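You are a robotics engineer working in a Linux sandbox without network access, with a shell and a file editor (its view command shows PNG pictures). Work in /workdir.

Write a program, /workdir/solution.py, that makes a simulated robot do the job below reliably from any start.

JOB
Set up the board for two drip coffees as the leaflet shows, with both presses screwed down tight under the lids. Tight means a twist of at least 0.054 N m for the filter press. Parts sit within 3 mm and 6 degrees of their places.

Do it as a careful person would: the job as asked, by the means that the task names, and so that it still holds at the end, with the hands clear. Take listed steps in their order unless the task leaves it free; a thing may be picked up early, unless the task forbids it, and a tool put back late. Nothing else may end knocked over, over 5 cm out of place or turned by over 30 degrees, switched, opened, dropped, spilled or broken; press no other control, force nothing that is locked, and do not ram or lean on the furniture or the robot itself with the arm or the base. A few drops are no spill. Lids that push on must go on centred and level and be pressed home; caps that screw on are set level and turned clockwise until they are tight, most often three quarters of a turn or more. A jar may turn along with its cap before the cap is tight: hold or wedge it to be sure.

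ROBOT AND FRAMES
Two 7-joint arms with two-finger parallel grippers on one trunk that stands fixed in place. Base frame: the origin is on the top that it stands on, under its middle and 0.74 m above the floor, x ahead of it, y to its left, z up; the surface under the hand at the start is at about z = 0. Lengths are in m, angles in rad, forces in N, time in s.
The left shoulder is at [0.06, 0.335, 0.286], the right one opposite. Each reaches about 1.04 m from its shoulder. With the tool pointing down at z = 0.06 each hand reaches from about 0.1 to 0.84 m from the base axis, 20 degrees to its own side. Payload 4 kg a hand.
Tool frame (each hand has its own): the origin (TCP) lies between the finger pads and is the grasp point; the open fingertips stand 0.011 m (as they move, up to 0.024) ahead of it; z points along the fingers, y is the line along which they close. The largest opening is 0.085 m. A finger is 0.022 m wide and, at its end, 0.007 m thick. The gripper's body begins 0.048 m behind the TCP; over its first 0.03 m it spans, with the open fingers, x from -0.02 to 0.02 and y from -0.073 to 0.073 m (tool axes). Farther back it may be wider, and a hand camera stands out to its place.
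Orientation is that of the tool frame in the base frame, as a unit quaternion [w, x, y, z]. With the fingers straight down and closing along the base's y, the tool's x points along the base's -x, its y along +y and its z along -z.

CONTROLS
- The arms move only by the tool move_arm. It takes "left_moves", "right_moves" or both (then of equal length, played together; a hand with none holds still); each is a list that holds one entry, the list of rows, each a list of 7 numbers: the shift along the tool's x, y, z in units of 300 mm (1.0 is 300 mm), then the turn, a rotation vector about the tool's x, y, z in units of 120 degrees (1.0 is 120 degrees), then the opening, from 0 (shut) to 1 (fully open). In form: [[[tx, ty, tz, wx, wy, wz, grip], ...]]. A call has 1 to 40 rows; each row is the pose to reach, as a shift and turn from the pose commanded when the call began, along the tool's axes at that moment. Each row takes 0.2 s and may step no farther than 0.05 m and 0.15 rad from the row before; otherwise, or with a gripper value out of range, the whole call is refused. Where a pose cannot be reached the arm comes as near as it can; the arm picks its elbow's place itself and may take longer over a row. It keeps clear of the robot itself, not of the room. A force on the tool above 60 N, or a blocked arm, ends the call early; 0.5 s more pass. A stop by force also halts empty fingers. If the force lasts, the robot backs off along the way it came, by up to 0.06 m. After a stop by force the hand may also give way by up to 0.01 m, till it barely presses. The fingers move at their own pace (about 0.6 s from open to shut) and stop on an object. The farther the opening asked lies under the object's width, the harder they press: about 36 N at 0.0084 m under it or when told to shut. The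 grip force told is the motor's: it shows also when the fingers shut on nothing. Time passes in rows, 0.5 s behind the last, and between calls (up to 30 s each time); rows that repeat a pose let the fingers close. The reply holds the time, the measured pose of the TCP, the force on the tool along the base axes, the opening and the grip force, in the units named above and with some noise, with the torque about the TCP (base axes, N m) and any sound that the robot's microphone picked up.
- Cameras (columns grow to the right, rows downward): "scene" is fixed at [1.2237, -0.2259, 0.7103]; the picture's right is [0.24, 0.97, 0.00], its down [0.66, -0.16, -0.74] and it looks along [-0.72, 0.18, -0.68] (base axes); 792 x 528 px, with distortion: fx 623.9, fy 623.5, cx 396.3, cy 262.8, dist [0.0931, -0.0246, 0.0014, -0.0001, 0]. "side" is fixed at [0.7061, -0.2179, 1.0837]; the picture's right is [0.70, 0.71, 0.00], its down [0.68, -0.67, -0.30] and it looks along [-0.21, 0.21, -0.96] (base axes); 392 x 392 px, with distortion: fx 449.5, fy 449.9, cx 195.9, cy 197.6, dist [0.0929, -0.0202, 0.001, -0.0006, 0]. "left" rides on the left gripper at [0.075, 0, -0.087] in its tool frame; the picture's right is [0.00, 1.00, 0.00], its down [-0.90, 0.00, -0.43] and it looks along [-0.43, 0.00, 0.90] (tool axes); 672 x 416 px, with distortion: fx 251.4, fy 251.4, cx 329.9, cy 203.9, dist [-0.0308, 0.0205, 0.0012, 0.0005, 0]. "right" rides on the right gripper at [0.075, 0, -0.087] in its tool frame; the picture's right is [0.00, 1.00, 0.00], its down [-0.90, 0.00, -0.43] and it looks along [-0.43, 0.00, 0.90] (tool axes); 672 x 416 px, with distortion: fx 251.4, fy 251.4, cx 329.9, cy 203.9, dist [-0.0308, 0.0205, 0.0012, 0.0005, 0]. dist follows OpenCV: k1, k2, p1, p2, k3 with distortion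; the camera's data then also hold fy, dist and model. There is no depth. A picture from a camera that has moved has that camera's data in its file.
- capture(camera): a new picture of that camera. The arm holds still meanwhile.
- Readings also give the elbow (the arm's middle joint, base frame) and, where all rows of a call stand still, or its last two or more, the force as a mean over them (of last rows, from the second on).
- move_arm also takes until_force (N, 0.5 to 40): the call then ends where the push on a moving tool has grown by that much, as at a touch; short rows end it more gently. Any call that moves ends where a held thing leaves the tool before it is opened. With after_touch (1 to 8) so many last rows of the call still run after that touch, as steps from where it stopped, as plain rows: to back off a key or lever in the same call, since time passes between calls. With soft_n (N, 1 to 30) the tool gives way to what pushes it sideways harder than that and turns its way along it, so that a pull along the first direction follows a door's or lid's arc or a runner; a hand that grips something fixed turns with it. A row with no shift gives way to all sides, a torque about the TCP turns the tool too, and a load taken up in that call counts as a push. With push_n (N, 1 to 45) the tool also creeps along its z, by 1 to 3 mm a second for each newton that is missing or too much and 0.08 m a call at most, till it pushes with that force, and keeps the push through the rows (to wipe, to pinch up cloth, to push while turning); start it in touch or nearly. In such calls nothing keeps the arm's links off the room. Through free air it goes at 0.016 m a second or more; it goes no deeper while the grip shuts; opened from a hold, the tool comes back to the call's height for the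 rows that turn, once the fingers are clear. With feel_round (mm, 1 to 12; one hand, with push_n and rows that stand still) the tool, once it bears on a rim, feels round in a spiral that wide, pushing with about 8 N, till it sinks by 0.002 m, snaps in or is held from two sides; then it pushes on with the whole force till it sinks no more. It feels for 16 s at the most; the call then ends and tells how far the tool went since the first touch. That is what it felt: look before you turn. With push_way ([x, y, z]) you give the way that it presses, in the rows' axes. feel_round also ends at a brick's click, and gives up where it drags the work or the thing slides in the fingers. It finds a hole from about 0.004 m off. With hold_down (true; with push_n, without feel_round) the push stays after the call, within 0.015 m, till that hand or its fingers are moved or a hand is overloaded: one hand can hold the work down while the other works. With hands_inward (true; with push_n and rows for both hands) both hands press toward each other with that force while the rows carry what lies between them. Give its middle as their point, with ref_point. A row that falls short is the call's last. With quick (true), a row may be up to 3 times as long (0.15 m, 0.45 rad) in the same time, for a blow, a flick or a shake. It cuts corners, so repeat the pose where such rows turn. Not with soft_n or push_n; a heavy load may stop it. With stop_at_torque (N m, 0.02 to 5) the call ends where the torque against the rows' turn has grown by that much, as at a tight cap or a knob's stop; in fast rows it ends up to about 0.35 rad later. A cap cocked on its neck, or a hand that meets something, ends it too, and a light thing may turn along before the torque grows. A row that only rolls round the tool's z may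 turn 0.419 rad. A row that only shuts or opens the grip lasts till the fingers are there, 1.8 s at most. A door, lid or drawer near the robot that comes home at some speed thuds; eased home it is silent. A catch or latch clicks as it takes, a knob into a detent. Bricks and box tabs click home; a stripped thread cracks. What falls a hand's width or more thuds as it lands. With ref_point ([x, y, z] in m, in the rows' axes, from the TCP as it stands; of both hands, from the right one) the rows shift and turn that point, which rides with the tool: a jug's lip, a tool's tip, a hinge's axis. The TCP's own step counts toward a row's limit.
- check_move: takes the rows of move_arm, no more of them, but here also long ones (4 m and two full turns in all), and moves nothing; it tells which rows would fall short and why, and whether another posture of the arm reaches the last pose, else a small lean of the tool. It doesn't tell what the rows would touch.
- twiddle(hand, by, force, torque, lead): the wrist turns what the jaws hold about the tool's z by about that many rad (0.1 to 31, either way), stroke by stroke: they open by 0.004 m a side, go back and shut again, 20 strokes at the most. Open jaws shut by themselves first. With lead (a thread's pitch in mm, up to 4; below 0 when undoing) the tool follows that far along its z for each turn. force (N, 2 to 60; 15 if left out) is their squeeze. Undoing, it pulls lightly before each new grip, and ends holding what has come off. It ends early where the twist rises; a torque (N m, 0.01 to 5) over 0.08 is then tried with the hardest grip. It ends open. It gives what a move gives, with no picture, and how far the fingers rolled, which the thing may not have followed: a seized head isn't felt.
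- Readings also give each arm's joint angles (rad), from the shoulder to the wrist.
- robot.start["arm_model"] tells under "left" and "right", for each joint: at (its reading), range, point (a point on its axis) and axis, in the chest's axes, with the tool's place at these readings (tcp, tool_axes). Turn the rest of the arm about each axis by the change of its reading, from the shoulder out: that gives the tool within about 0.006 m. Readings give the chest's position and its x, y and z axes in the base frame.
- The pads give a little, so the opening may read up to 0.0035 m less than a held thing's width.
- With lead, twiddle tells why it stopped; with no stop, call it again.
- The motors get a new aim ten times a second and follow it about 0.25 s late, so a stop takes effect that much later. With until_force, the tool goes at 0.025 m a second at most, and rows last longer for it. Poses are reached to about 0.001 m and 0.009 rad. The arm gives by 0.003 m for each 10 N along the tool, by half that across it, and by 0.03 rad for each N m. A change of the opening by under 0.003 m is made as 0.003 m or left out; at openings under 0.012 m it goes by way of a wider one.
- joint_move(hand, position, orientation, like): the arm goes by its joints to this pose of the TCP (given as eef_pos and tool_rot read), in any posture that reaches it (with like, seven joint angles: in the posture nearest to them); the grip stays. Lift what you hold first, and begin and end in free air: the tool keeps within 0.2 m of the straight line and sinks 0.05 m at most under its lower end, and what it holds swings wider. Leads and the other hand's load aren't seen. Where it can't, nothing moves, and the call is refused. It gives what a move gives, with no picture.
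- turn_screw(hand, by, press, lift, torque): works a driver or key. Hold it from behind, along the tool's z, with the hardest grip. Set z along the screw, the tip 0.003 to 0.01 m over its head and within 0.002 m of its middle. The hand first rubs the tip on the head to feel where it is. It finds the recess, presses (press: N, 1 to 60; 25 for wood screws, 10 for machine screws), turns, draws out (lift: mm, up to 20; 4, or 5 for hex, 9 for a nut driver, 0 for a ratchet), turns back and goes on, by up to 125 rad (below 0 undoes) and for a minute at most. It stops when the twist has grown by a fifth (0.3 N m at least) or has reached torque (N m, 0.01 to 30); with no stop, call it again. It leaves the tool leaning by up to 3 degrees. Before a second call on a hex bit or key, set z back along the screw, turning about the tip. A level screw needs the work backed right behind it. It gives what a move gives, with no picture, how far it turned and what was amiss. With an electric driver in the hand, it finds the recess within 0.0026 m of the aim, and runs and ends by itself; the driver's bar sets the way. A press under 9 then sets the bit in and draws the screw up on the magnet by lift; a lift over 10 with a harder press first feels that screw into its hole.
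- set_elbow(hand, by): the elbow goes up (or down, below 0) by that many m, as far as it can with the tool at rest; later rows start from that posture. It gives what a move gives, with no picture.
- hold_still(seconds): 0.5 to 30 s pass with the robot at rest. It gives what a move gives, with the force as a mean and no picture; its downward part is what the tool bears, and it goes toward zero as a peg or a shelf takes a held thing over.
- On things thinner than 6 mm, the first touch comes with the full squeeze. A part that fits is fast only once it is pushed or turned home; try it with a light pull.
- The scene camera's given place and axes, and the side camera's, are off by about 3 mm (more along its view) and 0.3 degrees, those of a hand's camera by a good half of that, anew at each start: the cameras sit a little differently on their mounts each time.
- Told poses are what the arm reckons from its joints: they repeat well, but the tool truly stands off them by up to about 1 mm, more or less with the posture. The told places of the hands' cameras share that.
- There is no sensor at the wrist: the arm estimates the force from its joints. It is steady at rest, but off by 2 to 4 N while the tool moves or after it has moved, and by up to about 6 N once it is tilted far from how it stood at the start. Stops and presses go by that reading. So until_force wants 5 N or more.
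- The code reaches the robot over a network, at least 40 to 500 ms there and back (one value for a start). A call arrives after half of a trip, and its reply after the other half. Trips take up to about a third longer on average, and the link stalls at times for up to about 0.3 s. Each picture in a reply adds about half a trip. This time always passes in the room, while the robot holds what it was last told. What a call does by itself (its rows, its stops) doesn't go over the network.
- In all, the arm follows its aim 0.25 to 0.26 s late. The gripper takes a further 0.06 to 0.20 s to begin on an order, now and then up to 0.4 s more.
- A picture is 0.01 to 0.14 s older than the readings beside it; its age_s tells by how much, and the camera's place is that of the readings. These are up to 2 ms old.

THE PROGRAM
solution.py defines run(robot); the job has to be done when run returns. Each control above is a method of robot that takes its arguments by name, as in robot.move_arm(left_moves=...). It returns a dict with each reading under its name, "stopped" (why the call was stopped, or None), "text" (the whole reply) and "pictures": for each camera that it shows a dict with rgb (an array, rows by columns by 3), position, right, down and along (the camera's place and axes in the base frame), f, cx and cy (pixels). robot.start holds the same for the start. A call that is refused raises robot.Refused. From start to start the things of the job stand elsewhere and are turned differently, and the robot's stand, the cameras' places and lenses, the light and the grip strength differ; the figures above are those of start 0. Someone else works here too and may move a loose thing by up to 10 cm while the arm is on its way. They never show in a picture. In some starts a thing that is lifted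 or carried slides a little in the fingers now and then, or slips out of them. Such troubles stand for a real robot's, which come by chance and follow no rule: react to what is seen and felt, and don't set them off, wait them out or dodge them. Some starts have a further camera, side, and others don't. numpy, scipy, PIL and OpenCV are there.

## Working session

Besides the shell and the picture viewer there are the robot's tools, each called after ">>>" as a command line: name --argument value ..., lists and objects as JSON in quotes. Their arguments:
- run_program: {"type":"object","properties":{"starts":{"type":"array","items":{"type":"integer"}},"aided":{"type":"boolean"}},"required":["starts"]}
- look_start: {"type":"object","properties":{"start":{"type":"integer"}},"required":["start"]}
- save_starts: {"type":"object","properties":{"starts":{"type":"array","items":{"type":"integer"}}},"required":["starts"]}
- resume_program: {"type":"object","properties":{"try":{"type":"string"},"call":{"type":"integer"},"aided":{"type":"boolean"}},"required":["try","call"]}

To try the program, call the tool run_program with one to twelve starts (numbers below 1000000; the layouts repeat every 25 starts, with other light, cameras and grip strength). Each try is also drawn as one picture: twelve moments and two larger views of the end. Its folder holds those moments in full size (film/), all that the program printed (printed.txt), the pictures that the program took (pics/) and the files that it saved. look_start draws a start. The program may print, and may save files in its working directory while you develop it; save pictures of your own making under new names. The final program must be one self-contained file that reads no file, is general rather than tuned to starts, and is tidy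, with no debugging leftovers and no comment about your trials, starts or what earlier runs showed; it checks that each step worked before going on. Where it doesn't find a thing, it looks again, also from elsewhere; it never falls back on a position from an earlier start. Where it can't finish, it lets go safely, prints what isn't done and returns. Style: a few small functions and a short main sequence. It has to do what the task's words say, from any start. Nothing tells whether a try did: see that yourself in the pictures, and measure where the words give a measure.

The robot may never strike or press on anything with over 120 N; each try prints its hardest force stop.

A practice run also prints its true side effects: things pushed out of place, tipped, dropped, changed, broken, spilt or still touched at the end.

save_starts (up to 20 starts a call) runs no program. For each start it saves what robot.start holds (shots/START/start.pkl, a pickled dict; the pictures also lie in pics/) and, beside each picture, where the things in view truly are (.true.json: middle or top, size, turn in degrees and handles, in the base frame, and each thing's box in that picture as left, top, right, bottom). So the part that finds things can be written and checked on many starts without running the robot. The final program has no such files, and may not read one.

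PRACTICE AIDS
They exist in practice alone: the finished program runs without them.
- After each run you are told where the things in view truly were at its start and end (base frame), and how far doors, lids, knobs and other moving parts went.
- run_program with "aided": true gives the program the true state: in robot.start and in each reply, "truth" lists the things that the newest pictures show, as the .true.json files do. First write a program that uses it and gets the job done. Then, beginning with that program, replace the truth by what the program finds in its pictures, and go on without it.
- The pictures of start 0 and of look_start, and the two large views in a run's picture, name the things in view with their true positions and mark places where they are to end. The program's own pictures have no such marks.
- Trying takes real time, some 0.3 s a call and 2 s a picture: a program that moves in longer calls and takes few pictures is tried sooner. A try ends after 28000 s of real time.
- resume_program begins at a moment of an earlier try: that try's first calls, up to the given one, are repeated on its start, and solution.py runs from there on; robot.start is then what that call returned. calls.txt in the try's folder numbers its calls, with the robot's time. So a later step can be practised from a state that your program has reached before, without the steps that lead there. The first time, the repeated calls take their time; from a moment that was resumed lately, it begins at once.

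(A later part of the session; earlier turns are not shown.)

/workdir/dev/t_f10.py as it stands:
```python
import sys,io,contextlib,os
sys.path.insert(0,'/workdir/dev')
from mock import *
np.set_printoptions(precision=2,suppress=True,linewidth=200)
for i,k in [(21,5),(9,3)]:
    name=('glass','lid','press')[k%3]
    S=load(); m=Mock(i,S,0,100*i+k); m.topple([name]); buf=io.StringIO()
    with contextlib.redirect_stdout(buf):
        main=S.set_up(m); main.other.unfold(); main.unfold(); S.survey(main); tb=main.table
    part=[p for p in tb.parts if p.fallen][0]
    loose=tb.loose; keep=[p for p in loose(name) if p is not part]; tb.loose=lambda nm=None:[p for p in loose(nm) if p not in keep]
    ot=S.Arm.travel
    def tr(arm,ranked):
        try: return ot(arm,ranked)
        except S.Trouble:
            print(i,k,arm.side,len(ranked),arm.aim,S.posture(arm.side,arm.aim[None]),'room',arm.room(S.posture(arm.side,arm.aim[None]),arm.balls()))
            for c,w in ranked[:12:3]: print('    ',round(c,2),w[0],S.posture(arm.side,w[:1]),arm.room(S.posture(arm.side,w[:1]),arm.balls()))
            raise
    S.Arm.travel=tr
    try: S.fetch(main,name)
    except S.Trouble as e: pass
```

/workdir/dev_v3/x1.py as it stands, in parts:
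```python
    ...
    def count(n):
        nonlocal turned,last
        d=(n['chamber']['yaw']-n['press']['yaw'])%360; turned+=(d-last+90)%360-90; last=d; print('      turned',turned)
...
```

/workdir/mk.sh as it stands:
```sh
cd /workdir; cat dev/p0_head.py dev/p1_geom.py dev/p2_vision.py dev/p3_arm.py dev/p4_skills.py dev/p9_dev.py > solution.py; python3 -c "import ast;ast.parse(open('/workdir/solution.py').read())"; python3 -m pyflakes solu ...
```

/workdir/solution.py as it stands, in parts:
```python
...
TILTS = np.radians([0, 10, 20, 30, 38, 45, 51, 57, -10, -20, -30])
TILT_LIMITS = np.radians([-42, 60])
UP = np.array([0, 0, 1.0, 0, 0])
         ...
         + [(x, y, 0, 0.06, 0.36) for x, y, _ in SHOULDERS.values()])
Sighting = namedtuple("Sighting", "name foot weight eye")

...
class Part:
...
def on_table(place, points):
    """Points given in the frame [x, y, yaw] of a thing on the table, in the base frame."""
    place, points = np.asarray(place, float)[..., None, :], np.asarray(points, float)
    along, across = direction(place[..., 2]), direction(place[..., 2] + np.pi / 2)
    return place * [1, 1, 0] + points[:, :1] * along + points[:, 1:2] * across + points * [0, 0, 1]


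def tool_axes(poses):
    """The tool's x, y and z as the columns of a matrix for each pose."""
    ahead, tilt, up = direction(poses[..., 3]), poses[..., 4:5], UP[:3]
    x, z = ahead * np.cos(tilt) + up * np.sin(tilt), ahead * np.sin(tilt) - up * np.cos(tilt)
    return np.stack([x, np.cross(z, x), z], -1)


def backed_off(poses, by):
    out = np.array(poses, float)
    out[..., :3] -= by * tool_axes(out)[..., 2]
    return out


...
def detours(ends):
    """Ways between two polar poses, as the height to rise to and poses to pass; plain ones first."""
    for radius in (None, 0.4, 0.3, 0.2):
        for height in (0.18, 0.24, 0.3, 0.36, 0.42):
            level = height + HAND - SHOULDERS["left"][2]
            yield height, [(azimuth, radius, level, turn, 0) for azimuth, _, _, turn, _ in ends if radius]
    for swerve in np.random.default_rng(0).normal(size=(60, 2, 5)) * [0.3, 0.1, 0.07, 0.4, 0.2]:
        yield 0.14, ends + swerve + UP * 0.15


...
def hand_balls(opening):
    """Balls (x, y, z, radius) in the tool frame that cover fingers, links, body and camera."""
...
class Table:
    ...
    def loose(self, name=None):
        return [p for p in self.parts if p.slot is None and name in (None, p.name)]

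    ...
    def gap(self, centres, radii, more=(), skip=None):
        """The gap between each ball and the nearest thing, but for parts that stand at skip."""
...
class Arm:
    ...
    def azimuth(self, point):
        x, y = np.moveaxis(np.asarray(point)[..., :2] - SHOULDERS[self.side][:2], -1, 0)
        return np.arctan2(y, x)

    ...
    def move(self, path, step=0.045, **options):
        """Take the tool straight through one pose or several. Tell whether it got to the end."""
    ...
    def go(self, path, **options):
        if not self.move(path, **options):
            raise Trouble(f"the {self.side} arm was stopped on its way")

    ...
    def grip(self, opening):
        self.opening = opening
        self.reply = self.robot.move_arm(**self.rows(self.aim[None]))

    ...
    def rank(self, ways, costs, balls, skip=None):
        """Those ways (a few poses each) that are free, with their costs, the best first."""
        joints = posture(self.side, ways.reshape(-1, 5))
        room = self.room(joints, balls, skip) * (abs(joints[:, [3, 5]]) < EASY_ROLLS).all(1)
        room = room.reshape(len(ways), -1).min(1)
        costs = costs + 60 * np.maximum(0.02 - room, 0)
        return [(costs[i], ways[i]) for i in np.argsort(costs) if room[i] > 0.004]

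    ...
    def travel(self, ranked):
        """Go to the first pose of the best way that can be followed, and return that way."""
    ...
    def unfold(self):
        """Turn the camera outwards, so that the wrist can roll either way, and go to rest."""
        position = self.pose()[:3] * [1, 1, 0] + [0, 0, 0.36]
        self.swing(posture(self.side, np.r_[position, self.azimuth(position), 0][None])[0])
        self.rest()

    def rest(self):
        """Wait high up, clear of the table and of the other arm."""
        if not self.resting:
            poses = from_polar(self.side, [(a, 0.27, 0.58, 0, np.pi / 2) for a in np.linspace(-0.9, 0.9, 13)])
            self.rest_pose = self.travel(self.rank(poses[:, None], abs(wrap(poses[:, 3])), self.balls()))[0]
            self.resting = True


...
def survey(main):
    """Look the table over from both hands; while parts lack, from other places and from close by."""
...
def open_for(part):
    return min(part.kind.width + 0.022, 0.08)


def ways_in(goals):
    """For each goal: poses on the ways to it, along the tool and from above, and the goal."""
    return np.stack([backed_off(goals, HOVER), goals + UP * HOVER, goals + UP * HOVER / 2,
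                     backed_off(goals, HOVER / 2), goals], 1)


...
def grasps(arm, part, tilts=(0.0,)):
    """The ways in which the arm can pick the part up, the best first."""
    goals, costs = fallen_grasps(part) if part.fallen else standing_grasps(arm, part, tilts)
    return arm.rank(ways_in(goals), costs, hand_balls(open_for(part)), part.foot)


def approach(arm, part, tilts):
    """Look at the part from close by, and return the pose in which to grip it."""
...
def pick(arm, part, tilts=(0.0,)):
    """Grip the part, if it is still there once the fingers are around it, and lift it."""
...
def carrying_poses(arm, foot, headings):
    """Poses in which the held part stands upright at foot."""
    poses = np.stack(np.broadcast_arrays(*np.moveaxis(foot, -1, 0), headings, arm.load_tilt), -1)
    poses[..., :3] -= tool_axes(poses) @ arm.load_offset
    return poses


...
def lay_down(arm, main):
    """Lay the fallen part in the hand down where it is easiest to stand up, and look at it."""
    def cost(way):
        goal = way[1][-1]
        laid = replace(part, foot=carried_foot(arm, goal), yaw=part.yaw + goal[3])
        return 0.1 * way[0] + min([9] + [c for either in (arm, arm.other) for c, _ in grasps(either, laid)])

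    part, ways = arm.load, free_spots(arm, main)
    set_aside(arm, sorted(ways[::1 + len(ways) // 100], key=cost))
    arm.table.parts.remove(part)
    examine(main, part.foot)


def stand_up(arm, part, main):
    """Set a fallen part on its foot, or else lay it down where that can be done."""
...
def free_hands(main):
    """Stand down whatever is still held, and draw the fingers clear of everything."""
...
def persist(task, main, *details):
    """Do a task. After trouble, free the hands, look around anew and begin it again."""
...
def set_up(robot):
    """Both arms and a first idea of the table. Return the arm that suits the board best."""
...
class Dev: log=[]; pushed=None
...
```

```bash
cd /workdir; cat /tmp/a.txt /tmp/b.txt | wc -l; pgrep -af t_f8; sed -i 's/\[(18,5),(21,5),(22,0),(9,3)\]/[(21,5),(9,3)]/' dev/t_f10.py; SOL=/tmp/s1.py timeout 300 python3 dev/t_f10.py
```

```text
7
lowered press None [ 0.  0. -0.] True
RELEASE press 108 [ 0.44 -0.37  0.02]
stood press False right [ 0.43 -0.38  0.15  0.49  0.3 ]
lowered press None [ 0. -0.  0.] True
RELEASE press 108 [ 0.44 -0.37  0.02]
stood press False right [ 0.43 -0.38  0.15  0.49  0.3 ]
lowered press None [ 0. -0. -0.] True
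RELEASE press 108 [ 0.44 -0.37  0.02]
stood press False right [ 0.43 -0.38  0.15  0.49  0.3 ]
lowered press None [ 0. -0. -0.] True
RELEASE press 108 [ 0.44 -0.37  0.02]
stood press False right [ 0.43 -0.38  0.15  0.49  0.3 ]
lowered press None [ 0. -0.  0.] True
RELEASE press 108 [ 0.44 -0.37  0.02]
stood press False right [ 0.43 -0.38  0.15  0.49  0.3 ]
9 3 left 13 [-0.09 -0.1   0.15 -2.86  0.45] [[-1.62  0.46  1.95 -0.7   0.69  1.77]] room [0.01]
     0.0 [ 0.64  0.33  0.87 -0.    1.57] [[-0.   -0.    1.04  0.    0.53 -0.  ]] [0.11]
     0.3 [ 0.61  0.16  0.87 -0.3   1.57] [[-0.3  -0.    1.04  0.    0.53 -0.  ]] [0.11]
     0.45 [ 0.58  0.08  0.87 -0.45  1.57] [[-0.45 -0.    1.04 -0.    0.53 -0.  ]] [0.11]
     0.75 [ 0.48 -0.07  0.87 -0.75  1.57] [[-0.75 -0.    1.04  0.    0.53 -0.  ]] [0.08]
9 3 right 43 [ 0.63 -0.24  0.87  0.15  1.57] [[ 0.15 -0.    1.04  0.    0.53  0.  ]] room [0.09]
     6.0 [-0.12 -0.11  0.13  3.75 -0.  ] [[ 2.26  0.24  2.28 -0.    0.62 -1.48]] [0.04]
     6.43 [-0.11 -0.11  0.13  3.75  0.1 ] [[ 2.11  0.24  2.29  0.18  0.62 -1.78]] [0.01]
     6.6 [-0.12 -0.11  0.13  3.6  -0.  ] [[ 2.26  0.24  2.28  0.    0.62 -1.33]] [0.03]
     6.7 [-0.13 -0.12  0.13  0.76  0.1 ] [[ 2.42  0.25  2.29 -0.18  0.63  1.81]] [0.04]
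```

```bash
cd /workdir && python3 - <<'E'
def sub(f,a,b,n=1):
    s=open(f).read(); assert s.count(a)>=1,(f,a); assert n!=1 or s.count(a)==1,(f,a,s.count(a)); open(f,'w').write(s.replace(a,b))
H,G,V,A,S=[f'dev/{x}.py' for x in('p0_head','p1_geom','p2_vision','p3_arm','p4_skills')]
sub(H,"np.radians([-42, 60])","np.radians([-42, 56])")
sub(H,'Sighting = ','CHANCE = np.random.default_rng(0)\nSighting = ')
sub(S,"sorted(ways[::1 + len(ways) // 100], key=cost)","sorted((ways[i] for i in CHANCE.permutation(len(ways))[:60]), key=cost)")
sub(G,"np.random.default_rng(0).normal","CHANCE.normal")
E
cat > dev/x_topple.py <<'E'


def topple(main):
    table=main.table; rng=np.random.default_rng(int(abs(table.board[0])*1e5))
    for name in ('glass','lid','press'):
        for k in rng.permutation(8):
            arm=(main,main.other)[k%2]; t0,t1=[(-0.55,0.95),(0.9,-0.62)][k//2%2]; parts=table.loose(name)
            parts=[p for p in parts if not p.fallen]
            if len(parts)<2: break
            part=parts[k//4]
            if not grasps(arm,part,(t0,)): continue
            try:
                pick(arm,part,(t0,))
                arm.load_tilt=t1; arm.load_offset=np.array([0,0,-0.03])@tool_axes(np.r_[0,0,0,0,t1])+[0,0,0.015]
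                spots=on_table(table.leaflet,np.mgrid[-0.4:0.41:0.03,-0.43:-0.15:0.03,0:1].reshape(3,-1).T)
                spots=spots[table.gap(spots+[0,0,0.01],0.05)>0.015]; spots=spots[rng.permutation(len(spots))[:60]]
                turns=rng.uniform(-2,2,(len(spots),4))
                goals=carrying_poses(arm,spots[:,None],arm.azimuth(spots)[:,None]+turns).reshape(-1,5)
                goal=arm.travel(arm.rank(ways_in(goals)[:,1:],rng.random(len(goals)),hand_balls(0.08)))[-1]
                arm.go(goal+UP*0.02,step=0.02); arm.move(goal-UP*0.01,step=0.002,until_force=6); arm.grip(open_for(part)); arm.load=None
                arm.go(backed_off(arm.aim,0.06)+UP*0.06,step=0.02)
                table.parts.append(Part(name,(goal[:3]+tool_axes(goal)@arm.load_offset)*[1,1,0],fallen=True))
                print('toppled',name,arm.side,goal.round(2)); break
            except Trouble as e: print(e); arm.load_tilt=t0; free_hands(main)
    main.rest(); main.other.rest(); print('rest at call',Dev.robot.n)


def right_all(main):
    for _ in range(8):
        fallen=[p for p in main.table.loose() if p.fallen]
        if not fallen: break
        choices=[(r[0][0]+0.3*(a is not main),a,p) for p in fallen for a in(main,main.other) if (r:=grasps(a,p))]
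        if not choices: print('unreachable',fallen); return
        _,a,p=min(choices,key=lambda c:c[0]); stand_up(a,p,main)
        if not p.fallen and p in main.table.parts:
            f=p.foot.copy(); approach(a,p,TILTS); print('standing',p.name,((p.foot-f)*1000).round(1))


def _run(robot):
    main=set_up(robot)
    try:
        main.other.unfold(); main.unfold(); persist(calibrate,main); survey(main); topple(main)
        survey(main); persist(right_all,main); main.rest()
    except Trouble as e: print('Stopped',e)
E
sh mk.sh; cat dev/x_topple.py >> solution.py; tail -5 solution.py
```

```text
    main=set_up(robot)
    try:
        main.other.unfold(); main.unfold(); persist(calibrate,main); survey(main); topple(main)
        survey(main); persist(right_all,main); main.rest()
    except Trouble as e: print('Stopped',e)
```

>>> run_program --starts '[25,27,30,32,34,35,36,38,40,43]' --aided true

```text
start 25: the program ran to its end; ended at 552 s after 359 calls; force stops 0; side effects: none; picture: runs/028_start25/film.png
truly, at the start (base frame, m): coffee serving board middle [0.473, -0.076, 0.01], turned 7.0 degrees; coffee glass middle [0.315, 0.114, 0.036], turned -118.0 degrees; drip plate middle [0.209, -0.133, 0.009], turned 119.0 degrees; filter chamber middle [0.436, 0.058, 0.028], turned 36.0 degrees; filter lid middle [0.075, 0.132, 0.017], turned -52.0 degrees; coffee glass middle [0.779, 0.133, 0.036], turned 116.0 degrees; drip plate middle [0.703, 0.037, 0.009], turned 3.0 degrees; filter chamber middle [0.582, -0.196, 0.028], turned 168.0 degrees; filter lid middle [0.764, -0.133, 0.017], turned -178.0 degrees; condensed milk tin middle [0.618, 0.098, 0.023], turned -72.0 degrees; filter press middle [0.172, 0.119, 0.023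], turned 132.0 degrees; filter press middle [0.841, -0.037, 0.023], turned 134.0 degrees; drip coffee leaflet middle [0.463, 0.305, 0.133], turned 6.0 degrees
truly, at the end (base frame, m): coffee serving board middle [0.473, -0.076, 0.01], turned 7.0 degrees; coffee glass middle [0.829, -0.161, 0.036], turned 159.0 degrees; drip plate middle [0.209, -0.133, 0.009], turned 119.0 degrees; filter chamber middle [0.436, 0.058, 0.028], turned 36.0 degrees; filter lid middle [0.08, 0.146, 0.017], turned -50.0 degrees; coffee glass middle [0.779, 0.133, 0.036], turned 116.0 degrees; drip plate middle [0.703, 0.037, 0.009], turned 3.0 degrees; filter chamber middle [0.582, -0.196, 0.028], turned 168.0 degrees; filter lid middle [0.691, -0.107, 0.017], turned 175.0 degrees; condensed milk tin middle [0.618, 0.098, 0.023], turned -72.0 degrees; filter press middle [0.172, 0.119, 0.023], turned 132.0 degrees; filter press middle [0.303, 0.058, 0.023], turned 176.0 degrees
the grip missed a lid
a lid is not where it was
a lid is not where it was
143 220.8 ['go:620', 'pick:906', 'topple:1279'] ['stopped in row 5 (right hand): the held thing left the tool; the commanded pose is now the measured one']
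the right arm was stopped on its way
sim 552.3 real 568 cpu 58 359

start 27: the program ran to its end; ended at 622 s after 395 calls; force stops 0; side effects: none; picture: runs/028_start27/film.png
truly, at the start (base frame, m): coffee serving board middle [0.5, 0.065, 0.01], turned -180.0 degrees; coffee glass middle [0.449, -0.122, 0.036], turned 73.0 degrees; drip plate middle [0.833, 0.219, 0.009], turned -110.0 degrees; filter chamber middle [0.915, -0.083, 0.028], turned -162.0 degrees; filter lid middle [0.745, -0.09, 0.017], turned 160.0 degrees; coffee glass middle [0.319, 0.168, 0.036], turned -98.0 degrees; drip plate middle [0.262, 0.044, 0.009], turned -91.0 degrees; filter chamber middle [0.315, -0.084, 0.028], turned -146.0 degrees; filter lid middle [0.151, -0.107, 0.017], turned -109.0 degrees; condensed milk tin middle [0.687, 0.185, 0.023], turned -138.0 degrees; filter press middle [0.72, 0.097, 0.023], turned -163.0 degrees; filter press middle [0.286, -0.237, 0.023], turned 45.0 degrees; drip coffee leaflet middle [0.572, -0.298, 0.133], turned -174.0 degrees
truly, at the end (base frame, m): coffee serving board middle [0.5, 0.065, 0.01], turned -180.0 degrees; coffee glass middle [0.449, -0.122, 0.036], turned 73.0 degrees; drip plate middle [0.833, 0.219, 0.009], turned -110.0 degrees; filter chamber middle [0.915, -0.083, 0.028], turned -162.0 degrees; filter lid middle [0.418, 0.196, 0.017], turned 104.0 degrees; coffee glass middle [0.528, -0.082, 0.026], turned -136.0 degrees; drip plate middle [0.262, 0.044, 0.009], turned -91.0 degrees; filter chamber middle [0.315, -0.084, 0.028], turned -146.0 degrees; filter lid middle [0.151, -0.107, 0.017], turned -109.0 degrees; condensed milk tin middle [0.687, 0.185, 0.023], turned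 -138.0 degrees; filter press middle [0.544, 0.202, 0.023], turned 171.0 degrees; filter press middle [0.286, -0.237, 0.023], turned 45.0 degrees
, trunk or arm so far: 44 N', 'stops so far: 2']
371 585.6 ['pick:895', 'stand_up:979', 'right_all:1300'] ['hardest press of base, trunk or arm so far: 44 N', 'stops so far: 2']
372 587.4 ['pick:897', 'stand_up:979', 'right_all:1300'] ['hardest press of base, trunk or arm so far: 44 N', 'stops so far: 2']
373 589.0 ['go:620', 'pick:906', 'stand_up:979'] ['hardest press of base, trunk or arm so far: 44 N', 'stops so far: 2']
374 590.3 ['go:620', 'follow:694', 'travel:719'] ['hardest press of base, trunk or arm so far: 44 N', 'stops so far: 2']
375 593.1 ['follow:697', 'travel:719', 'set_aside:960'] ['hardest press of base, trunk or arm so far: 44 N', 'stops so far: 2']
376 596.3 ['follow:697', 'travel:719', 'set_aside:960'] ['hardest press of base, trunk or arm so far: 44 N', 'stops so far: 2']
377 600.6 ['follow:697', 'travel:719', 'set_aside:960'] ['hardest press of base, trunk or arm so far: 44 N', 'stops so far: 2']
378 603.3 ['follow:697', 'travel:719', 'set_aside:960'] ['hardest press of base, trunk or arm so far: 44 N', 'stops so far: 2']
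379 604.3 ['go:620', 'follow:700', 'travel:719'] ['hardest press of base, trunk or arm so far: 44 N', 'stops so far: 2']
381 605.5 ['put_down:927', 'set_aside:961', 'stand_up:987'] ['hardest press of base, trunk or arm so far: 44 N', 'stops so far: 2']
382 606.8 ['put_down:928', 'set_aside:961', 'stand_up:987'] ['hardest press of base, trunk or arm so far: 44 N', 'stops so far: 2']
383 611.0 ['put_down:929', 'set_aside:961', 'stand_up:987'] ['hardest press of base, trunk or arm so far: 44 N', 'stops so far: 2']
384 611.9 ['put_down:936', 'set_aside:961', 'stand_up:987'] ['hardest press of base, trunk or arm so far: 44 N', 'stops so far: 2']
385 612.9 ['put_down:937', 'set_aside:961', 'stand_up:987'] ['hardest press of base, trunk or arm so far: 44 N', 'stops so far: 2']
386 614.6 ['go:620', 'put_down:941', 'set_aside:961'] ['hardest press of base, trunk or arm so far: 44 N', 'stops so far: 2']
387 618.2 ['go:620', 'hop:707', 'travel:716'] ['hardest press of base, trunk or arm so far: 44 N', 'stops so far: 2']
389 619.2 ['approach:881', 'right_all:1302', 'persist:1198'] ['hardest press of base, trunk or arm so far: 44 N', 'stops so far: 2']
391 620.5 ['go:620', 'hop:707', 'travel:716'] ['hardest press of base, trunk or arm so far: 44 N', 'stops so far: 2']
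393 621.5 ['approach:881', 'right_all:1302', 'persist:1198'] ['hardest press of base, trunk or arm so far: 44 N', 'stops so far: 2']
sim 621.5 real 628 cpu 66 394

start 30: the program ran to its end; ended at 1119 s after 589 calls; force stops 0; side effects: none; picture: runs/028_start30/film.png
truly, at the start (base frame, m): coffee serving board middle [0.503, -0.044, 0.01], turned -1.0 degrees; coffee glass middle [0.3, -0.197, 0.036], turned -158.0 degrees; drip plate middle [0.106, 0.137, 0.009], turned -143.0 degrees; filter chamber middle [0.291, -0.01, 0.028], turned -162.0 degrees; filter lid middle [0.442, 0.11, 0.017], turned -10.0 degrees; coffee glass middle [0.738, 0.104, 0.036], turned -157.0 degrees; drip plate middle [0.753, -0.209, 0.009], turned 87.0 degrees; filter chamber middle [0.983, -0.137, 0.028], turned -148.0 degrees; filter lid middle [0.887, 0.092, 0.017], turned -66.0 degrees; condensed milk tin middle [0.393, -0.21, 0.023], turned 10.0 degrees; filter press middle [0.141, -0.2, 0.023], turned -59.0 degrees; filter press middle [0.611, 0.093, 0.023], turned -30.0 degrees; drip coffee leaflet middle [0.441, 0.318, 0.133], turned 2.0 degrees
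truly, at the end (base frame, m): coffee serving board middle [0.503, -0.044, 0.01], turned -1.0 degrees; coffee glass middle [0.437, 0.112, 0.036], turned 149.0 degrees; drip plate middle [0.106, 0.137, 0.009], turned -143.0 degrees; filter chamber middle [0.291, -0.01, 0.028], turned -162.0 degrees; filter lid middle [0.243, 0.117, 0.017], turned 174.0 degrees; coffee glass middle [0.738, 0.104, 0.036], turned -157.0 degrees; drip plate middle [0.753, -0.209, 0.009], turned 87.0 degrees; filter chamber middle [0.983, -0.137, 0.028], turned -148.0 degrees; filter lid middle [0.887, 0.092, 0.017], turned -66.0 degrees; condensed milk tin middle [0.393, -0.21, 0.023], turned 10.0 degrees; filter press middle [0.141, -0.2, 0.023], turned -59.0 degrees; filter press middle [0.598, -0.181, 0.023], turned 130.0 degrees; drip coffee leaflet middle [0.441, 0.318, 0.133], turned 2.0 degrees
Trouble: a glass is not where it was
sim 1118.1 real 1002 cpu 102 589

start 32: the program ran to its end; ended at 796 s after 435 calls; force stops 0; side effects: none; picture: runs/028_start32/film.png
truly, at the start (base frame, m): coffee serving board middle [0.409, 0.097, 0.01], turned -172.0 degrees; coffee glass middle [0.533, -0.069, 0.036], turned -73.0 degrees; drip plate middle [0.617, 0.1, 0.009], turned 179.0 degrees; filter chamber middle [0.625, 0.232, 0.028], turned 95.0 degrees; filter lid middle [0.773, 0.058, 0.017], turned 173.0 degrees; coffee glass middle [0.139, 0.05, 0.036], turned -81.0 degrees; drip plate middle [0.193, -0.101, 0.009], turned 92.0 degrees; filter chamber middle [-0.077, -0.123, 0.028], turned -111.0 degrees; filter lid middle [0.076, 0.209, 0.017], turned -72.0 degrees; condensed milk tin middle [0.757, -0.062, 0.023], turned -95.0 degrees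; filter press middle [0.675, -0.046, 0.023], turned 170.0 degrees; filter press middle [0.343, -0.043, 0.023], turned 47.0 degrees; drip coffee leaflet middle [0.426, -0.279, 0.133], turned -180.0 degrees
truly, at the end (base frame, m): coffee serving board middle [0.409, 0.097, 0.01], turned -172.0 degrees; coffee glass middle [0.54, -0.121, 0.036], turned -74.0 degrees; drip plate middle [0.617, 0.1, 0.009], turned 179.0 degrees; filter chamber middle [0.625, 0.232, 0.028], turned 95.0 degrees; filter lid middle [0.773, 0.058, 0.017], turned 173.0 degrees; coffee glass middle [0.451, -0.044, 0.036], turned -33.0 degrees; drip plate middle [0.193, -0.101, 0.009], turned 92.0 degrees; filter chamber middle [-0.077, -0.123, 0.028], turned -111.0 degrees; filter lid middle [0.489, 0.234, 0.017], turned 161.0 degrees; condensed milk tin middle [0.757, -0.062, 0.023], turned -95.0 degrees; filter press middle [0.615, -0.026, 0.015], turned 15.0 degrees; filter press middle [0.343, -0.043, 0.023], turned 47.0 degrees
 press of base, trunk or arm so far: 46 N', 'stops so far: 2']
410 757.6 ['go:620', 'pick:906', 'stand_up:979'] ['hardest press of base, trunk or arm so far: 46 N', 'stops so far: 2']
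411 759.0 ['go:620', 'follow:694', 'travel:719'] ['hardest press of base, trunk or arm so far: 46 N', 'stops so far: 2']
412 761.6 ['follow:697', 'travel:719', 'set_aside:960'] ['hardest press of base, trunk or arm so far: 46 N', 'stops so far: 2']
413 764.4 ['follow:697', 'travel:719', 'set_aside:960'] ['hardest press of base, trunk or arm so far: 46 N', 'stops so far: 2']
414 767.1 ['follow:697', 'travel:719', 'set_aside:960'] ['hardest press of base, trunk or arm so far: 46 N', 'stops so far: 2']
415 769.9 ['follow:697', 'travel:719', 'set_aside:960'] ['hardest press of base, trunk or arm so far: 46 N', 'stops so far: 2']
416 771.1 ['go:620', 'follow:700', 'travel:719'] ['hardest press of base, trunk or arm so far: 46 N', 'stops so far: 2']
418 772.7 ['put_down:927', 'set_aside:961', 'stand_up:987'] ['hardest press of base, trunk or arm so far: 46 N', 'stops so far: 2']
419 774.1 ['put_down:928', 'set_aside:961', 'stand_up:987'] ['hardest press of base, trunk or arm so far: 46 N', 'stops so far: 2']
420 778.5 ['put_down:929', 'set_aside:961', 'stand_up:987'] ['hardest press of base, trunk or arm so far: 46 N', 'stops so far: 2']
421 779.6 ['put_down:936', 'set_aside:961', 'stand_up:987'] ['hardest press of base, trunk or arm so far: 46 N', 'stops so far: 2']
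422 780.8 ['put_down:937', 'set_aside:961', 'stand_up:987'] ['hardest press of base, trunk or arm so far: 46 N', 'stops so far: 2']
423 782.6 ['go:620', 'put_down:941', 'set_aside:961'] ['hardest press of base, trunk or arm so far: 46 N', 'stops so far: 2']
424 785.9 ['go:620', 'hop:707', 'travel:716'] ['hardest press of base, trunk or arm so far: 46 N', 'stops so far: 2']
426 787.2 ['approach:881', 'right_all:1302', 'persist:1198'] ['hardest press of base, trunk or arm so far: 46 N', 'stops so far: 2']
428 788.9 ['go:620', 'hop:707', 'travel:716'] ['hardest press of base, trunk or arm so far: 46 N', 'stops so far: 2']
430 790.3 ['approach:881', 'right_all:1302', 'persist:1198'] ['hardest press of base, trunk or arm so far: 46 N', 'stops so far: 2']
432 792.0 ['go:620', 'follow:694', 'travel:719'] ['hardest press of base, trunk or arm so far: 46 N', 'stops so far: 2']
433 795.8 ['follow:697', 'travel:719', 'rest:736'] ['hardest press of base, trunk or arm so far: 46 N', 'stops so far: 2']
sim 795.8 real 729 cpu 66 434

start 34: the program ran to its end; ended at 564 s after 359 calls; force stops 0; side effects: none; picture: runs/028_start34/film.png
truly, at the start (base frame, m): coffee serving board middle [0.281, 0.109, 0.01], turned -178.0 degrees; coffee glass middle [0.674, 0.063, 0.036], turned 136.0 degrees; drip plate middle [0.488, 0.239, 0.009], turned 130.0 degrees; filter chamber middle [0.779, 0.024, 0.028], turned -36.0 degrees; filter lid middle [0.662, -0.108, 0.017], turned 27.0 degrees; coffee glass middle [-0.145, -0.065, 0.036], turned 110.0 degrees; drip plate middle [0.177, -0.108, 0.009], turned 20.0 degrees; filter chamber middle [0.32, -0.061, 0.028], turned -179.0 degrees; filter lid middle [-0.088, 0.082, 0.017], turned 120.0 degrees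; condensed milk tin middle [0.462, -0.041, 0.023], turned 113.0 degrees; filter press middle [0.592, 0.152, 0.023], turned 26.0 degrees; filter press middle [-0.013, 0.178, 0.023], turned -7.0 degrees; drip coffee leaflet middle [0.405, -0.306, 0.133], turned -174.0 degrees
truly, at the end (base frame, m): coffee serving board middle [0.281, 0.109, 0.01], turned -178.0 degrees; coffee glass middle [0.762, 0.093, 0.036], turned 136.0 degrees; drip plate middle [0.488, 0.239, 0.009], turned 130.0 degrees; filter chamber middle [0.779, 0.024, 0.028], turned -36.0 degrees; filter lid middle [0.632, -0.067, 0.017], turned 52.0 degrees; coffee glass middle [-0.145, -0.065, 0.036], turned 110.0 degrees; drip plate middle [0.177, -0.108, 0.009], turned 20.0 degrees; filter chamber middle [0.32, -0.061, 0.028], turned -179.0 degrees; filter lid middle [-0.088, 0.082, 0.017], turned 120.0 degrees; condensed milk tin middle [0.462, -0.041, 0.023], turned 113.0 degrees; filter press middle [0.546, 0.095, 0.023], turned 42.0 degrees; filter press middle [-0.013, 0.178, 0.023], turned -7.0 degrees
the grip missed a glass
a glass is not where it was
a glass is not where it was
a glass is not where it was
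sim 563.6 real 586 cpu 57 359

start 35: the program ran to its end; ended at 555 s after 323 calls; force stops 0; side effects: none; picture: runs/028_start35/film.png
truly, at the start (base frame, m): coffee serving board middle [0.567, -0.094, 0.01], turned -6.0 degrees; coffee glass middle [0.313, -0.133, 0.036], turned -144.0 degrees; drip plate middle [0.179, -0.183, 0.009], turned -30.0 degrees; filter chamber middle [0.313, 0.071, 0.028], turned -174.0 degrees; filter lid middle [0.15, -0.075, 0.017], turned -118.0 degrees; coffee glass middle [0.533, 0.038, 0.036], turned 91.0 degrees; drip plate middle [0.735, -0.272, 0.009], turned -178.0 degrees; filter chamber middle [0.757, 0.025, 0.028], turned -22.0 degrees; filter lid middle [0.862, 0.05, 0.017], turned 152.0 degrees; condensed milk tin middle [0.199, 0.137, 0.023], turned 128.0 degrees; filter press middle [0.02, 0.14, 0.023], turned 149.0 degrees; filter press middle [0.61, 0.021, 0.023], turned -39.0 degrees; drip coffee leaflet middle [0.51, 0.304, 0.133], turned 7.0 degrees
truly, at the end (base frame, m): coffee serving board middle [0.567, -0.094, 0.01], turned -6.0 degrees; coffee glass middle [0.438, 0.091, 0.036], turned -59.0 degrees; drip plate middle [0.179, -0.183, 0.009], turned -30.0 degrees; filter chamber middle [0.313, 0.071, 0.028], turned -174.0 degrees; filter lid middle [0.916, -0.05, 0.015], turned 77.0 degrees; coffee glass middle [0.533, 0.038, 0.036], turned 91.0 degrees; drip plate middle [0.735, -0.272, 0.009], turned -178.0 degrees; filter chamber middle [0.757, 0.025, 0.028], turned -22.0 degrees; filter lid middle [0.862, 0.05, 0.017], turned 152.0 degrees; condensed milk tin middle [0.199, 0.137, 0.023], turned 128.0 degrees; filter press middle [0.32, -0.106, 0.023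], turned 107.0 degrees; filter press middle [0.61, 0.021, 0.023], turned -39.0 degrees; drip coffee leaflet middle [0.51, 0.304, 0.133], turned 7.0 degrees
sim 554.5 real 566 cpu 58 323

start 36: the program ran to its end; ended at 710 s after 425 calls; force stops 0; side effects: none; picture: runs/028_start36/film.png
truly, at the start (base frame, m): coffee serving board middle [0.462, -0.13, 0.01], turned 6.0 degrees; coffee glass middle [0.184, -0.097, 0.036], turned -122.0 degrees; drip plate middle [0.432, 0.095, 0.009], turned 23.0 degrees; filter chamber middle [0.281, 0.02, 0.028], turned 63.0 degrees; filter lid middle [0.17, 0.003, 0.017], turned -72.0 degrees; coffee glass middle [0.534, 0.026, 0.036], turned -84.0 degrees; drip plate middle [0.672, 0.037, 0.009], turned 135.0 degrees; filter chamber middle [0.713, -0.104, 0.028], turned -160.0 degrees; filter lid middle [0.836, -0.165, 0.017], turned -50.0 degrees; condensed milk tin middle [0.278, -0.275, 0.023], turned -118.0 degrees; filter press middle [0.304, 0.138, 0.023], turned -1.0 degrees; filter press middle [0.779, 0.158, 0.023], turned -39.0 degrees; drip coffee leaflet middle [0.426, 0.307, 0.133], turned 0.0 degrees
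truly, at the end (base frame, m): coffee serving board middle [0.462, -0.13, 0.01], turned 6.0 degrees; coffee glass middle [0.091, 0.135, 0.036], turned -162.0 degrees; drip plate middle [0.432, 0.095, 0.009], turned 23.0 degrees; filter chamber middle [0.281, 0.02, 0.028], turned 63.0 degrees; filter lid middle [0.17, 0.003, 0.017], turned -72.0 degrees; coffee glass middle [0.534, 0.026, 0.036], turned -84.0 degrees; drip plate middle [0.672, 0.037, 0.009], turned 135.0 degrees; filter chamber middle [0.713, -0.104, 0.028], turned -160.0 degrees; filter lid middle [0.659, -0.209, 0.017], turned 35.0 degrees; condensed milk tin middle [0.278, -0.275, 0.023], turned -118.0 degrees; filter press middle [0.394, -0.003, 0.023], turned 79.0 degrees; filter press middle [0.779, 0.158, 0.023], turned -39.0 degrees
Trouble: a lid is not where it was
sim 709.0 real 725 cpu 80 425

start 38: the program ran to its end; ended at 702 s after 377 calls; force stops 0; side effects: none; picture: runs/028_start38/film.png
truly, at the start (base frame, m): coffee serving board middle [0.548, 0.052, 0.01], turned 176.0 degrees; coffee glass middle [0.925, -0.076, 0.036], turned 89.0 degrees; drip plate middle [0.749, 0.117, 0.009], turned -19.0 degrees; filter chamber middle [0.542, 0.239, 0.028], turned -130.0 degrees; filter lid middle [0.83, 0.014, 0.017], turned -94.0 degrees; coffee glass middle [0.076, 0.093, 0.036], turned -150.0 degrees; drip plate middle [0.314, 0.11, 0.009], turned 60.0 degrees; filter chamber middle [0.319, -0.034, 0.028], turned 74.0 degrees; filter lid middle [0.185, -0.18, 0.017], turned 40.0 degrees; condensed milk tin middle [0.411, -0.131, 0.023], turned -138.0 degrees; filter press middle [0.633, -0.07, 0.023], turned -22.0 degrees; filter press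 middle [0.217, 0.218, 0.023], turned -96.0 degrees; drip coffee leaflet middle [0.637, -0.282, 0.133], turned 178.0 degrees
truly, at the end (base frame, m): coffee serving board middle [0.548, 0.052, 0.01], turned 176.0 degrees; coffee glass middle [0.925, -0.076, 0.036], turned 89.0 degrees; drip plate middle [0.749, 0.117, 0.009], turned -19.0 degrees; filter chamber middle [0.542, 0.239, 0.028], turned -130.0 degrees; filter lid middle [0.83, 0.014, 0.017], turned -94.0 degrees; coffee glass middle [0.457, -0.047, 0.026], turned -115.0 degrees; drip plate middle [0.314, 0.11, 0.009], turned 60.0 degrees; filter chamber middle [0.319, -0.034, 0.028], turned 74.0 degrees; filter lid middle [0.195, -0.113, 0.017], turned -87.0 degrees; condensed milk tin middle [0.411, -0.131, 0.023], turned -138.0 degrees; filter press middle [0.633, -0.07, 0.023], turned -22.0 degrees; filter press middle [0.198, 0.04, 0.023], turned -152.0 degrees
rdest press of base, trunk or arm so far: 66 N', 'stops so far: 3']
355 660.0 ['go:620', 'pick:894', 'stand_up:979'] ['hardest press of base, trunk or arm so far: 66 N', 'stops so far: 3']
356 664.0 ['pick:895', 'stand_up:979', 'right_all:1300'] ['hardest press of base, trunk or arm so far: 66 N', 'stops so far: 3']
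357 666.1 ['pick:897', 'stand_up:979', 'right_all:1300'] ['hardest press of base, trunk or arm so far: 66 N', 'stops so far: 3']
358 668.0 ['go:620', 'pick:906', 'stand_up:979'] ['hardest press of base, trunk or arm so far: 66 N', 'stops so far: 3']
359 669.5 ['go:620', 'follow:694', 'travel:719'] ['hardest press of base, trunk or arm so far: 66 N', 'stops so far: 3']
360 672.9 ['follow:697', 'travel:719', 'set_aside:960'] ['hardest press of base, trunk or arm so far: 66 N', 'stops so far: 3']
361 676.3 ['follow:697', 'travel:719', 'set_aside:960'] ['hardest press of base, trunk or arm so far: 66 N', 'stops so far: 3']
362 677.7 ['go:620', 'follow:700', 'travel:719'] ['hardest press of base, trunk or arm so far: 66 N', 'stops so far: 3']
364 679.5 ['put_down:927', 'set_aside:961', 'stand_up:987'] ['hardest press of base, trunk or arm so far: 66 N', 'stops so far: 3']
365 681.1 ['put_down:928', 'set_aside:961', 'stand_up:987'] ['hardest press of base, trunk or arm so far: 66 N', 'stops so far: 3']
366 685.6 ['put_down:929', 'set_aside:961', 'stand_up:987'] ['hardest press of base, trunk or arm so far: 66 N', 'stops so far: 3']
367 686.9 ['put_down:936', 'set_aside:961', 'stand_up:987'] ['hardest press of base, trunk or arm so far: 66 N', 'stops so far: 3']
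368 688.2 ['put_down:937', 'set_aside:961', 'stand_up:987'] ['hardest press of base, trunk or arm so far: 66 N', 'stops so far: 3']
369 690.1 ['go:620', 'put_down:941', 'set_aside:961'] ['hardest press of base, trunk or arm so far: 66 N', 'stops so far: 3']
370 692.3 ['go:620', 'hop:707', 'travel:716'] ['hardest press of base, trunk or arm so far: 66 N', 'stops so far: 3']
372 693.9 ['approach:881', 'right_all:1302', 'persist:1198'] ['hardest press of base, trunk or arm so far: 66 N', 'stops so far: 3']
374 695.7 ['go:620', 'follow:694', 'travel:719'] ['hardest press of base, trunk or arm so far: 66 N', 'stops so far: 3']
375 698.4 ['follow:697', 'travel:719', 'rest:736'] ['hardest press of base, trunk or arm so far: 66 N', 'stops so far: 3']
376 701.8 ['follow:697', 'travel:719', 'rest:736'] ['hardest press of base, trunk or arm so far: 66 N', 'stops so far: 3']
sim 701.8 real 664 cpu 64 377

start 40: the program ran to its end; ended at 741 s after 482 calls; force stops 0; side effects: none; picture: runs/028_start40/film.png
truly, at the start (base frame, m): coffee serving board middle [0.273, 0.22, 0.01], turned 144.0 degrees; coffee glass middle [0.578, 0.358, 0.036], turned 8.0 degrees; drip plate middle [0.517, 0.532, 0.009], turned 148.0 degrees; filter chamber middle [0.67, 0.538, 0.028], turned -43.0 degrees; filter lid middle [0.358, 0.35, 0.017], turned 152.0 degrees; coffee glass middle [0.227, -0.001, 0.036], turned 125.0 degrees; drip plate middle [0.05, 0.153, 0.009], turned 101.0 degrees; filter chamber middle [0.176, -0.111, 0.028], turned 59.0 degrees; filter lid middle [-0.028, -0.142, 0.017], turned 2.0 degrees; condensed milk tin middle [0.643, 0.242, 0.023], turned 9.0 degrees; filter press middle [0.654, 0.424, 0.023], turned -180.0 degrees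; filter press middle [0.354, -0.054, 0.023], turned 162.0 degrees; drip coffee leaflet middle [0.58, -0.087, 0.133], turned -134.0 degrees
truly, at the end (base frame, m): coffee serving board middle [0.273, 0.22, 0.01], turned 144.0 degrees; coffee glass middle [0.491, 0.281, 0.036], turned 41.0 degrees; drip plate middle [0.517, 0.532, 0.009], turned 148.0 degrees; filter chamber middle [0.67, 0.538, 0.028], turned -43.0 degrees; filter lid middle [0.221, 0.112, 0.017], turned 141.0 degrees; coffee glass middle [0.227, -0.001, 0.036], turned 125.0 degrees; drip plate middle [0.05, 0.153, 0.009], turned 101.0 degrees; filter chamber middle [0.176, -0.111, 0.028], turned 59.0 degrees; filter lid middle [-0.028, -0.142, 0.017], turned 2.0 degrees; condensed milk tin middle [0.643, 0.242, 0.023], turned 9.0 degrees; filter press middle [0.474, 0.092, 0.023], turned 121.0 degrees; filter press middle [0.354, -0.054, 0.023], turned 162.0 degrees
Trouble: a lid is not where it was
sim 741.1 real 770 cpu 92 482

start 43: the program ran to its end; ended at 1008 s after 601 calls; force stops 0; side effects: none; picture: runs/028_start43/film.png
truly, at the start (base frame, m): coffee serving board middle [0.235, 0.05, 0.01], turned -90.0 degrees; coffee glass middle [0.229, 0.475, 0.036], turned 174.0 degrees; drip plate middle [0.2, 0.265, 0.009], turned -148.0 degrees; filter chamber middle [0.407, 0.11, 0.028], turned 171.0 degrees; filter lid middle [0.484, 0.288, 0.017], turned -8.0 degrees; coffee glass middle [0.227, -0.338, 0.036], turned -56.0 degrees; drip plate middle [0.263, -0.214, 0.009], turned 60.0 degrees; filter chamber middle [0.404, -0.274, 0.028], turned -13.0 degrees; filter lid middle [0.415, -0.375, 0.017], turned -132.0 degrees; condensed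 milk tin middle [0.115, -0.001, 0.023], turned 9.0 degrees; filter press middle [0.341, 0.468, 0.023], turned 125.0 degrees; filter press middle [0.375, 0.021, 0.023], turned 58.0 degrees; drip coffee leaflet middle [0.57, 0.006, 0.133], turned -91.0 degrees
truly, at the end (base frame, m): coffee serving board middle [0.235, 0.05, 0.01], turned -90.0 degrees; coffee glass middle [0.345, 0.366, 0.036], turned 99.0 degrees; drip plate middle [0.2, 0.265, 0.009], turned -148.0 degrees; filter chamber middle [0.407, 0.11, 0.028], turned 171.0 degrees; filter lid middle [0.096, 0.14, 0.017], turned 145.0 degrees; coffee glass middle [0.227, -0.338, 0.036], turned -56.0 degrees; drip plate middle [0.263, -0.214, 0.009], turned 60.0 degrees; filter chamber middle [0.404, -0.274, 0.028], turned -13.0 degrees; filter lid middle [0.415, -0.375, 0.017], turned -132.0 degrees; condensed milk tin middle [0.115, -0.001, 0.023], turned 9.0 degrees; filter press middle [0.366, 0.213, 0.023], turned -112.0 degrees; filter press middle [0.375, 0.021, 0.023], turned 58.0 degrees
Trouble: a lid is not where it was
sim 1008.3 real 929 cpu 98 596
```

```bash
cd /workdir; ls; cat mk.sh; wc -l dev/p*.py dev/x_topple.py; ls runs | tail -30
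```

```text
dev
dev_v1
dev_v2
dev_v3
full.txt
lay.py
log.pkl
mk.sh
mk_truth.sh
pics
runs
shots
solution.py
start0
v
cd /workdir; cat dev/p0_head.py dev/p1_geom.py dev/p2_vision.py dev/p3_arm.py dev/p4_skills.py dev/p9_dev.py > solution.py; python3 -c "import ast;ast.parse(open('/workdir/solution.py').read())"; python3 -m pyflakes solution.py 2>/dev/null | head
   93 dev/p0_head.py
  140 dev/p1_geom.py
   37 dev/p2_truth.py
  259 dev/p2_vision.py
  247 dev/p3_arm.py
  492 dev/p4_skills.py
   35 dev/p9_dev.py
   57 dev/pf.py
   44 dev/x_topple.py
 1404 total
026_start10
026_start12
026_start15
026_start17
026_start18
026_start21
026_start22
026_start4
026_start6
026_start7
026_start8
026_start9
027_start25
027_start30
027_start31
027_start34
027_start35
027_start36
027_start38
027_start42
028_start25
028_start27
028_start30
028_start32
028_start34
028_start35
028_start36
028_start38
028_start40
028_start43
```

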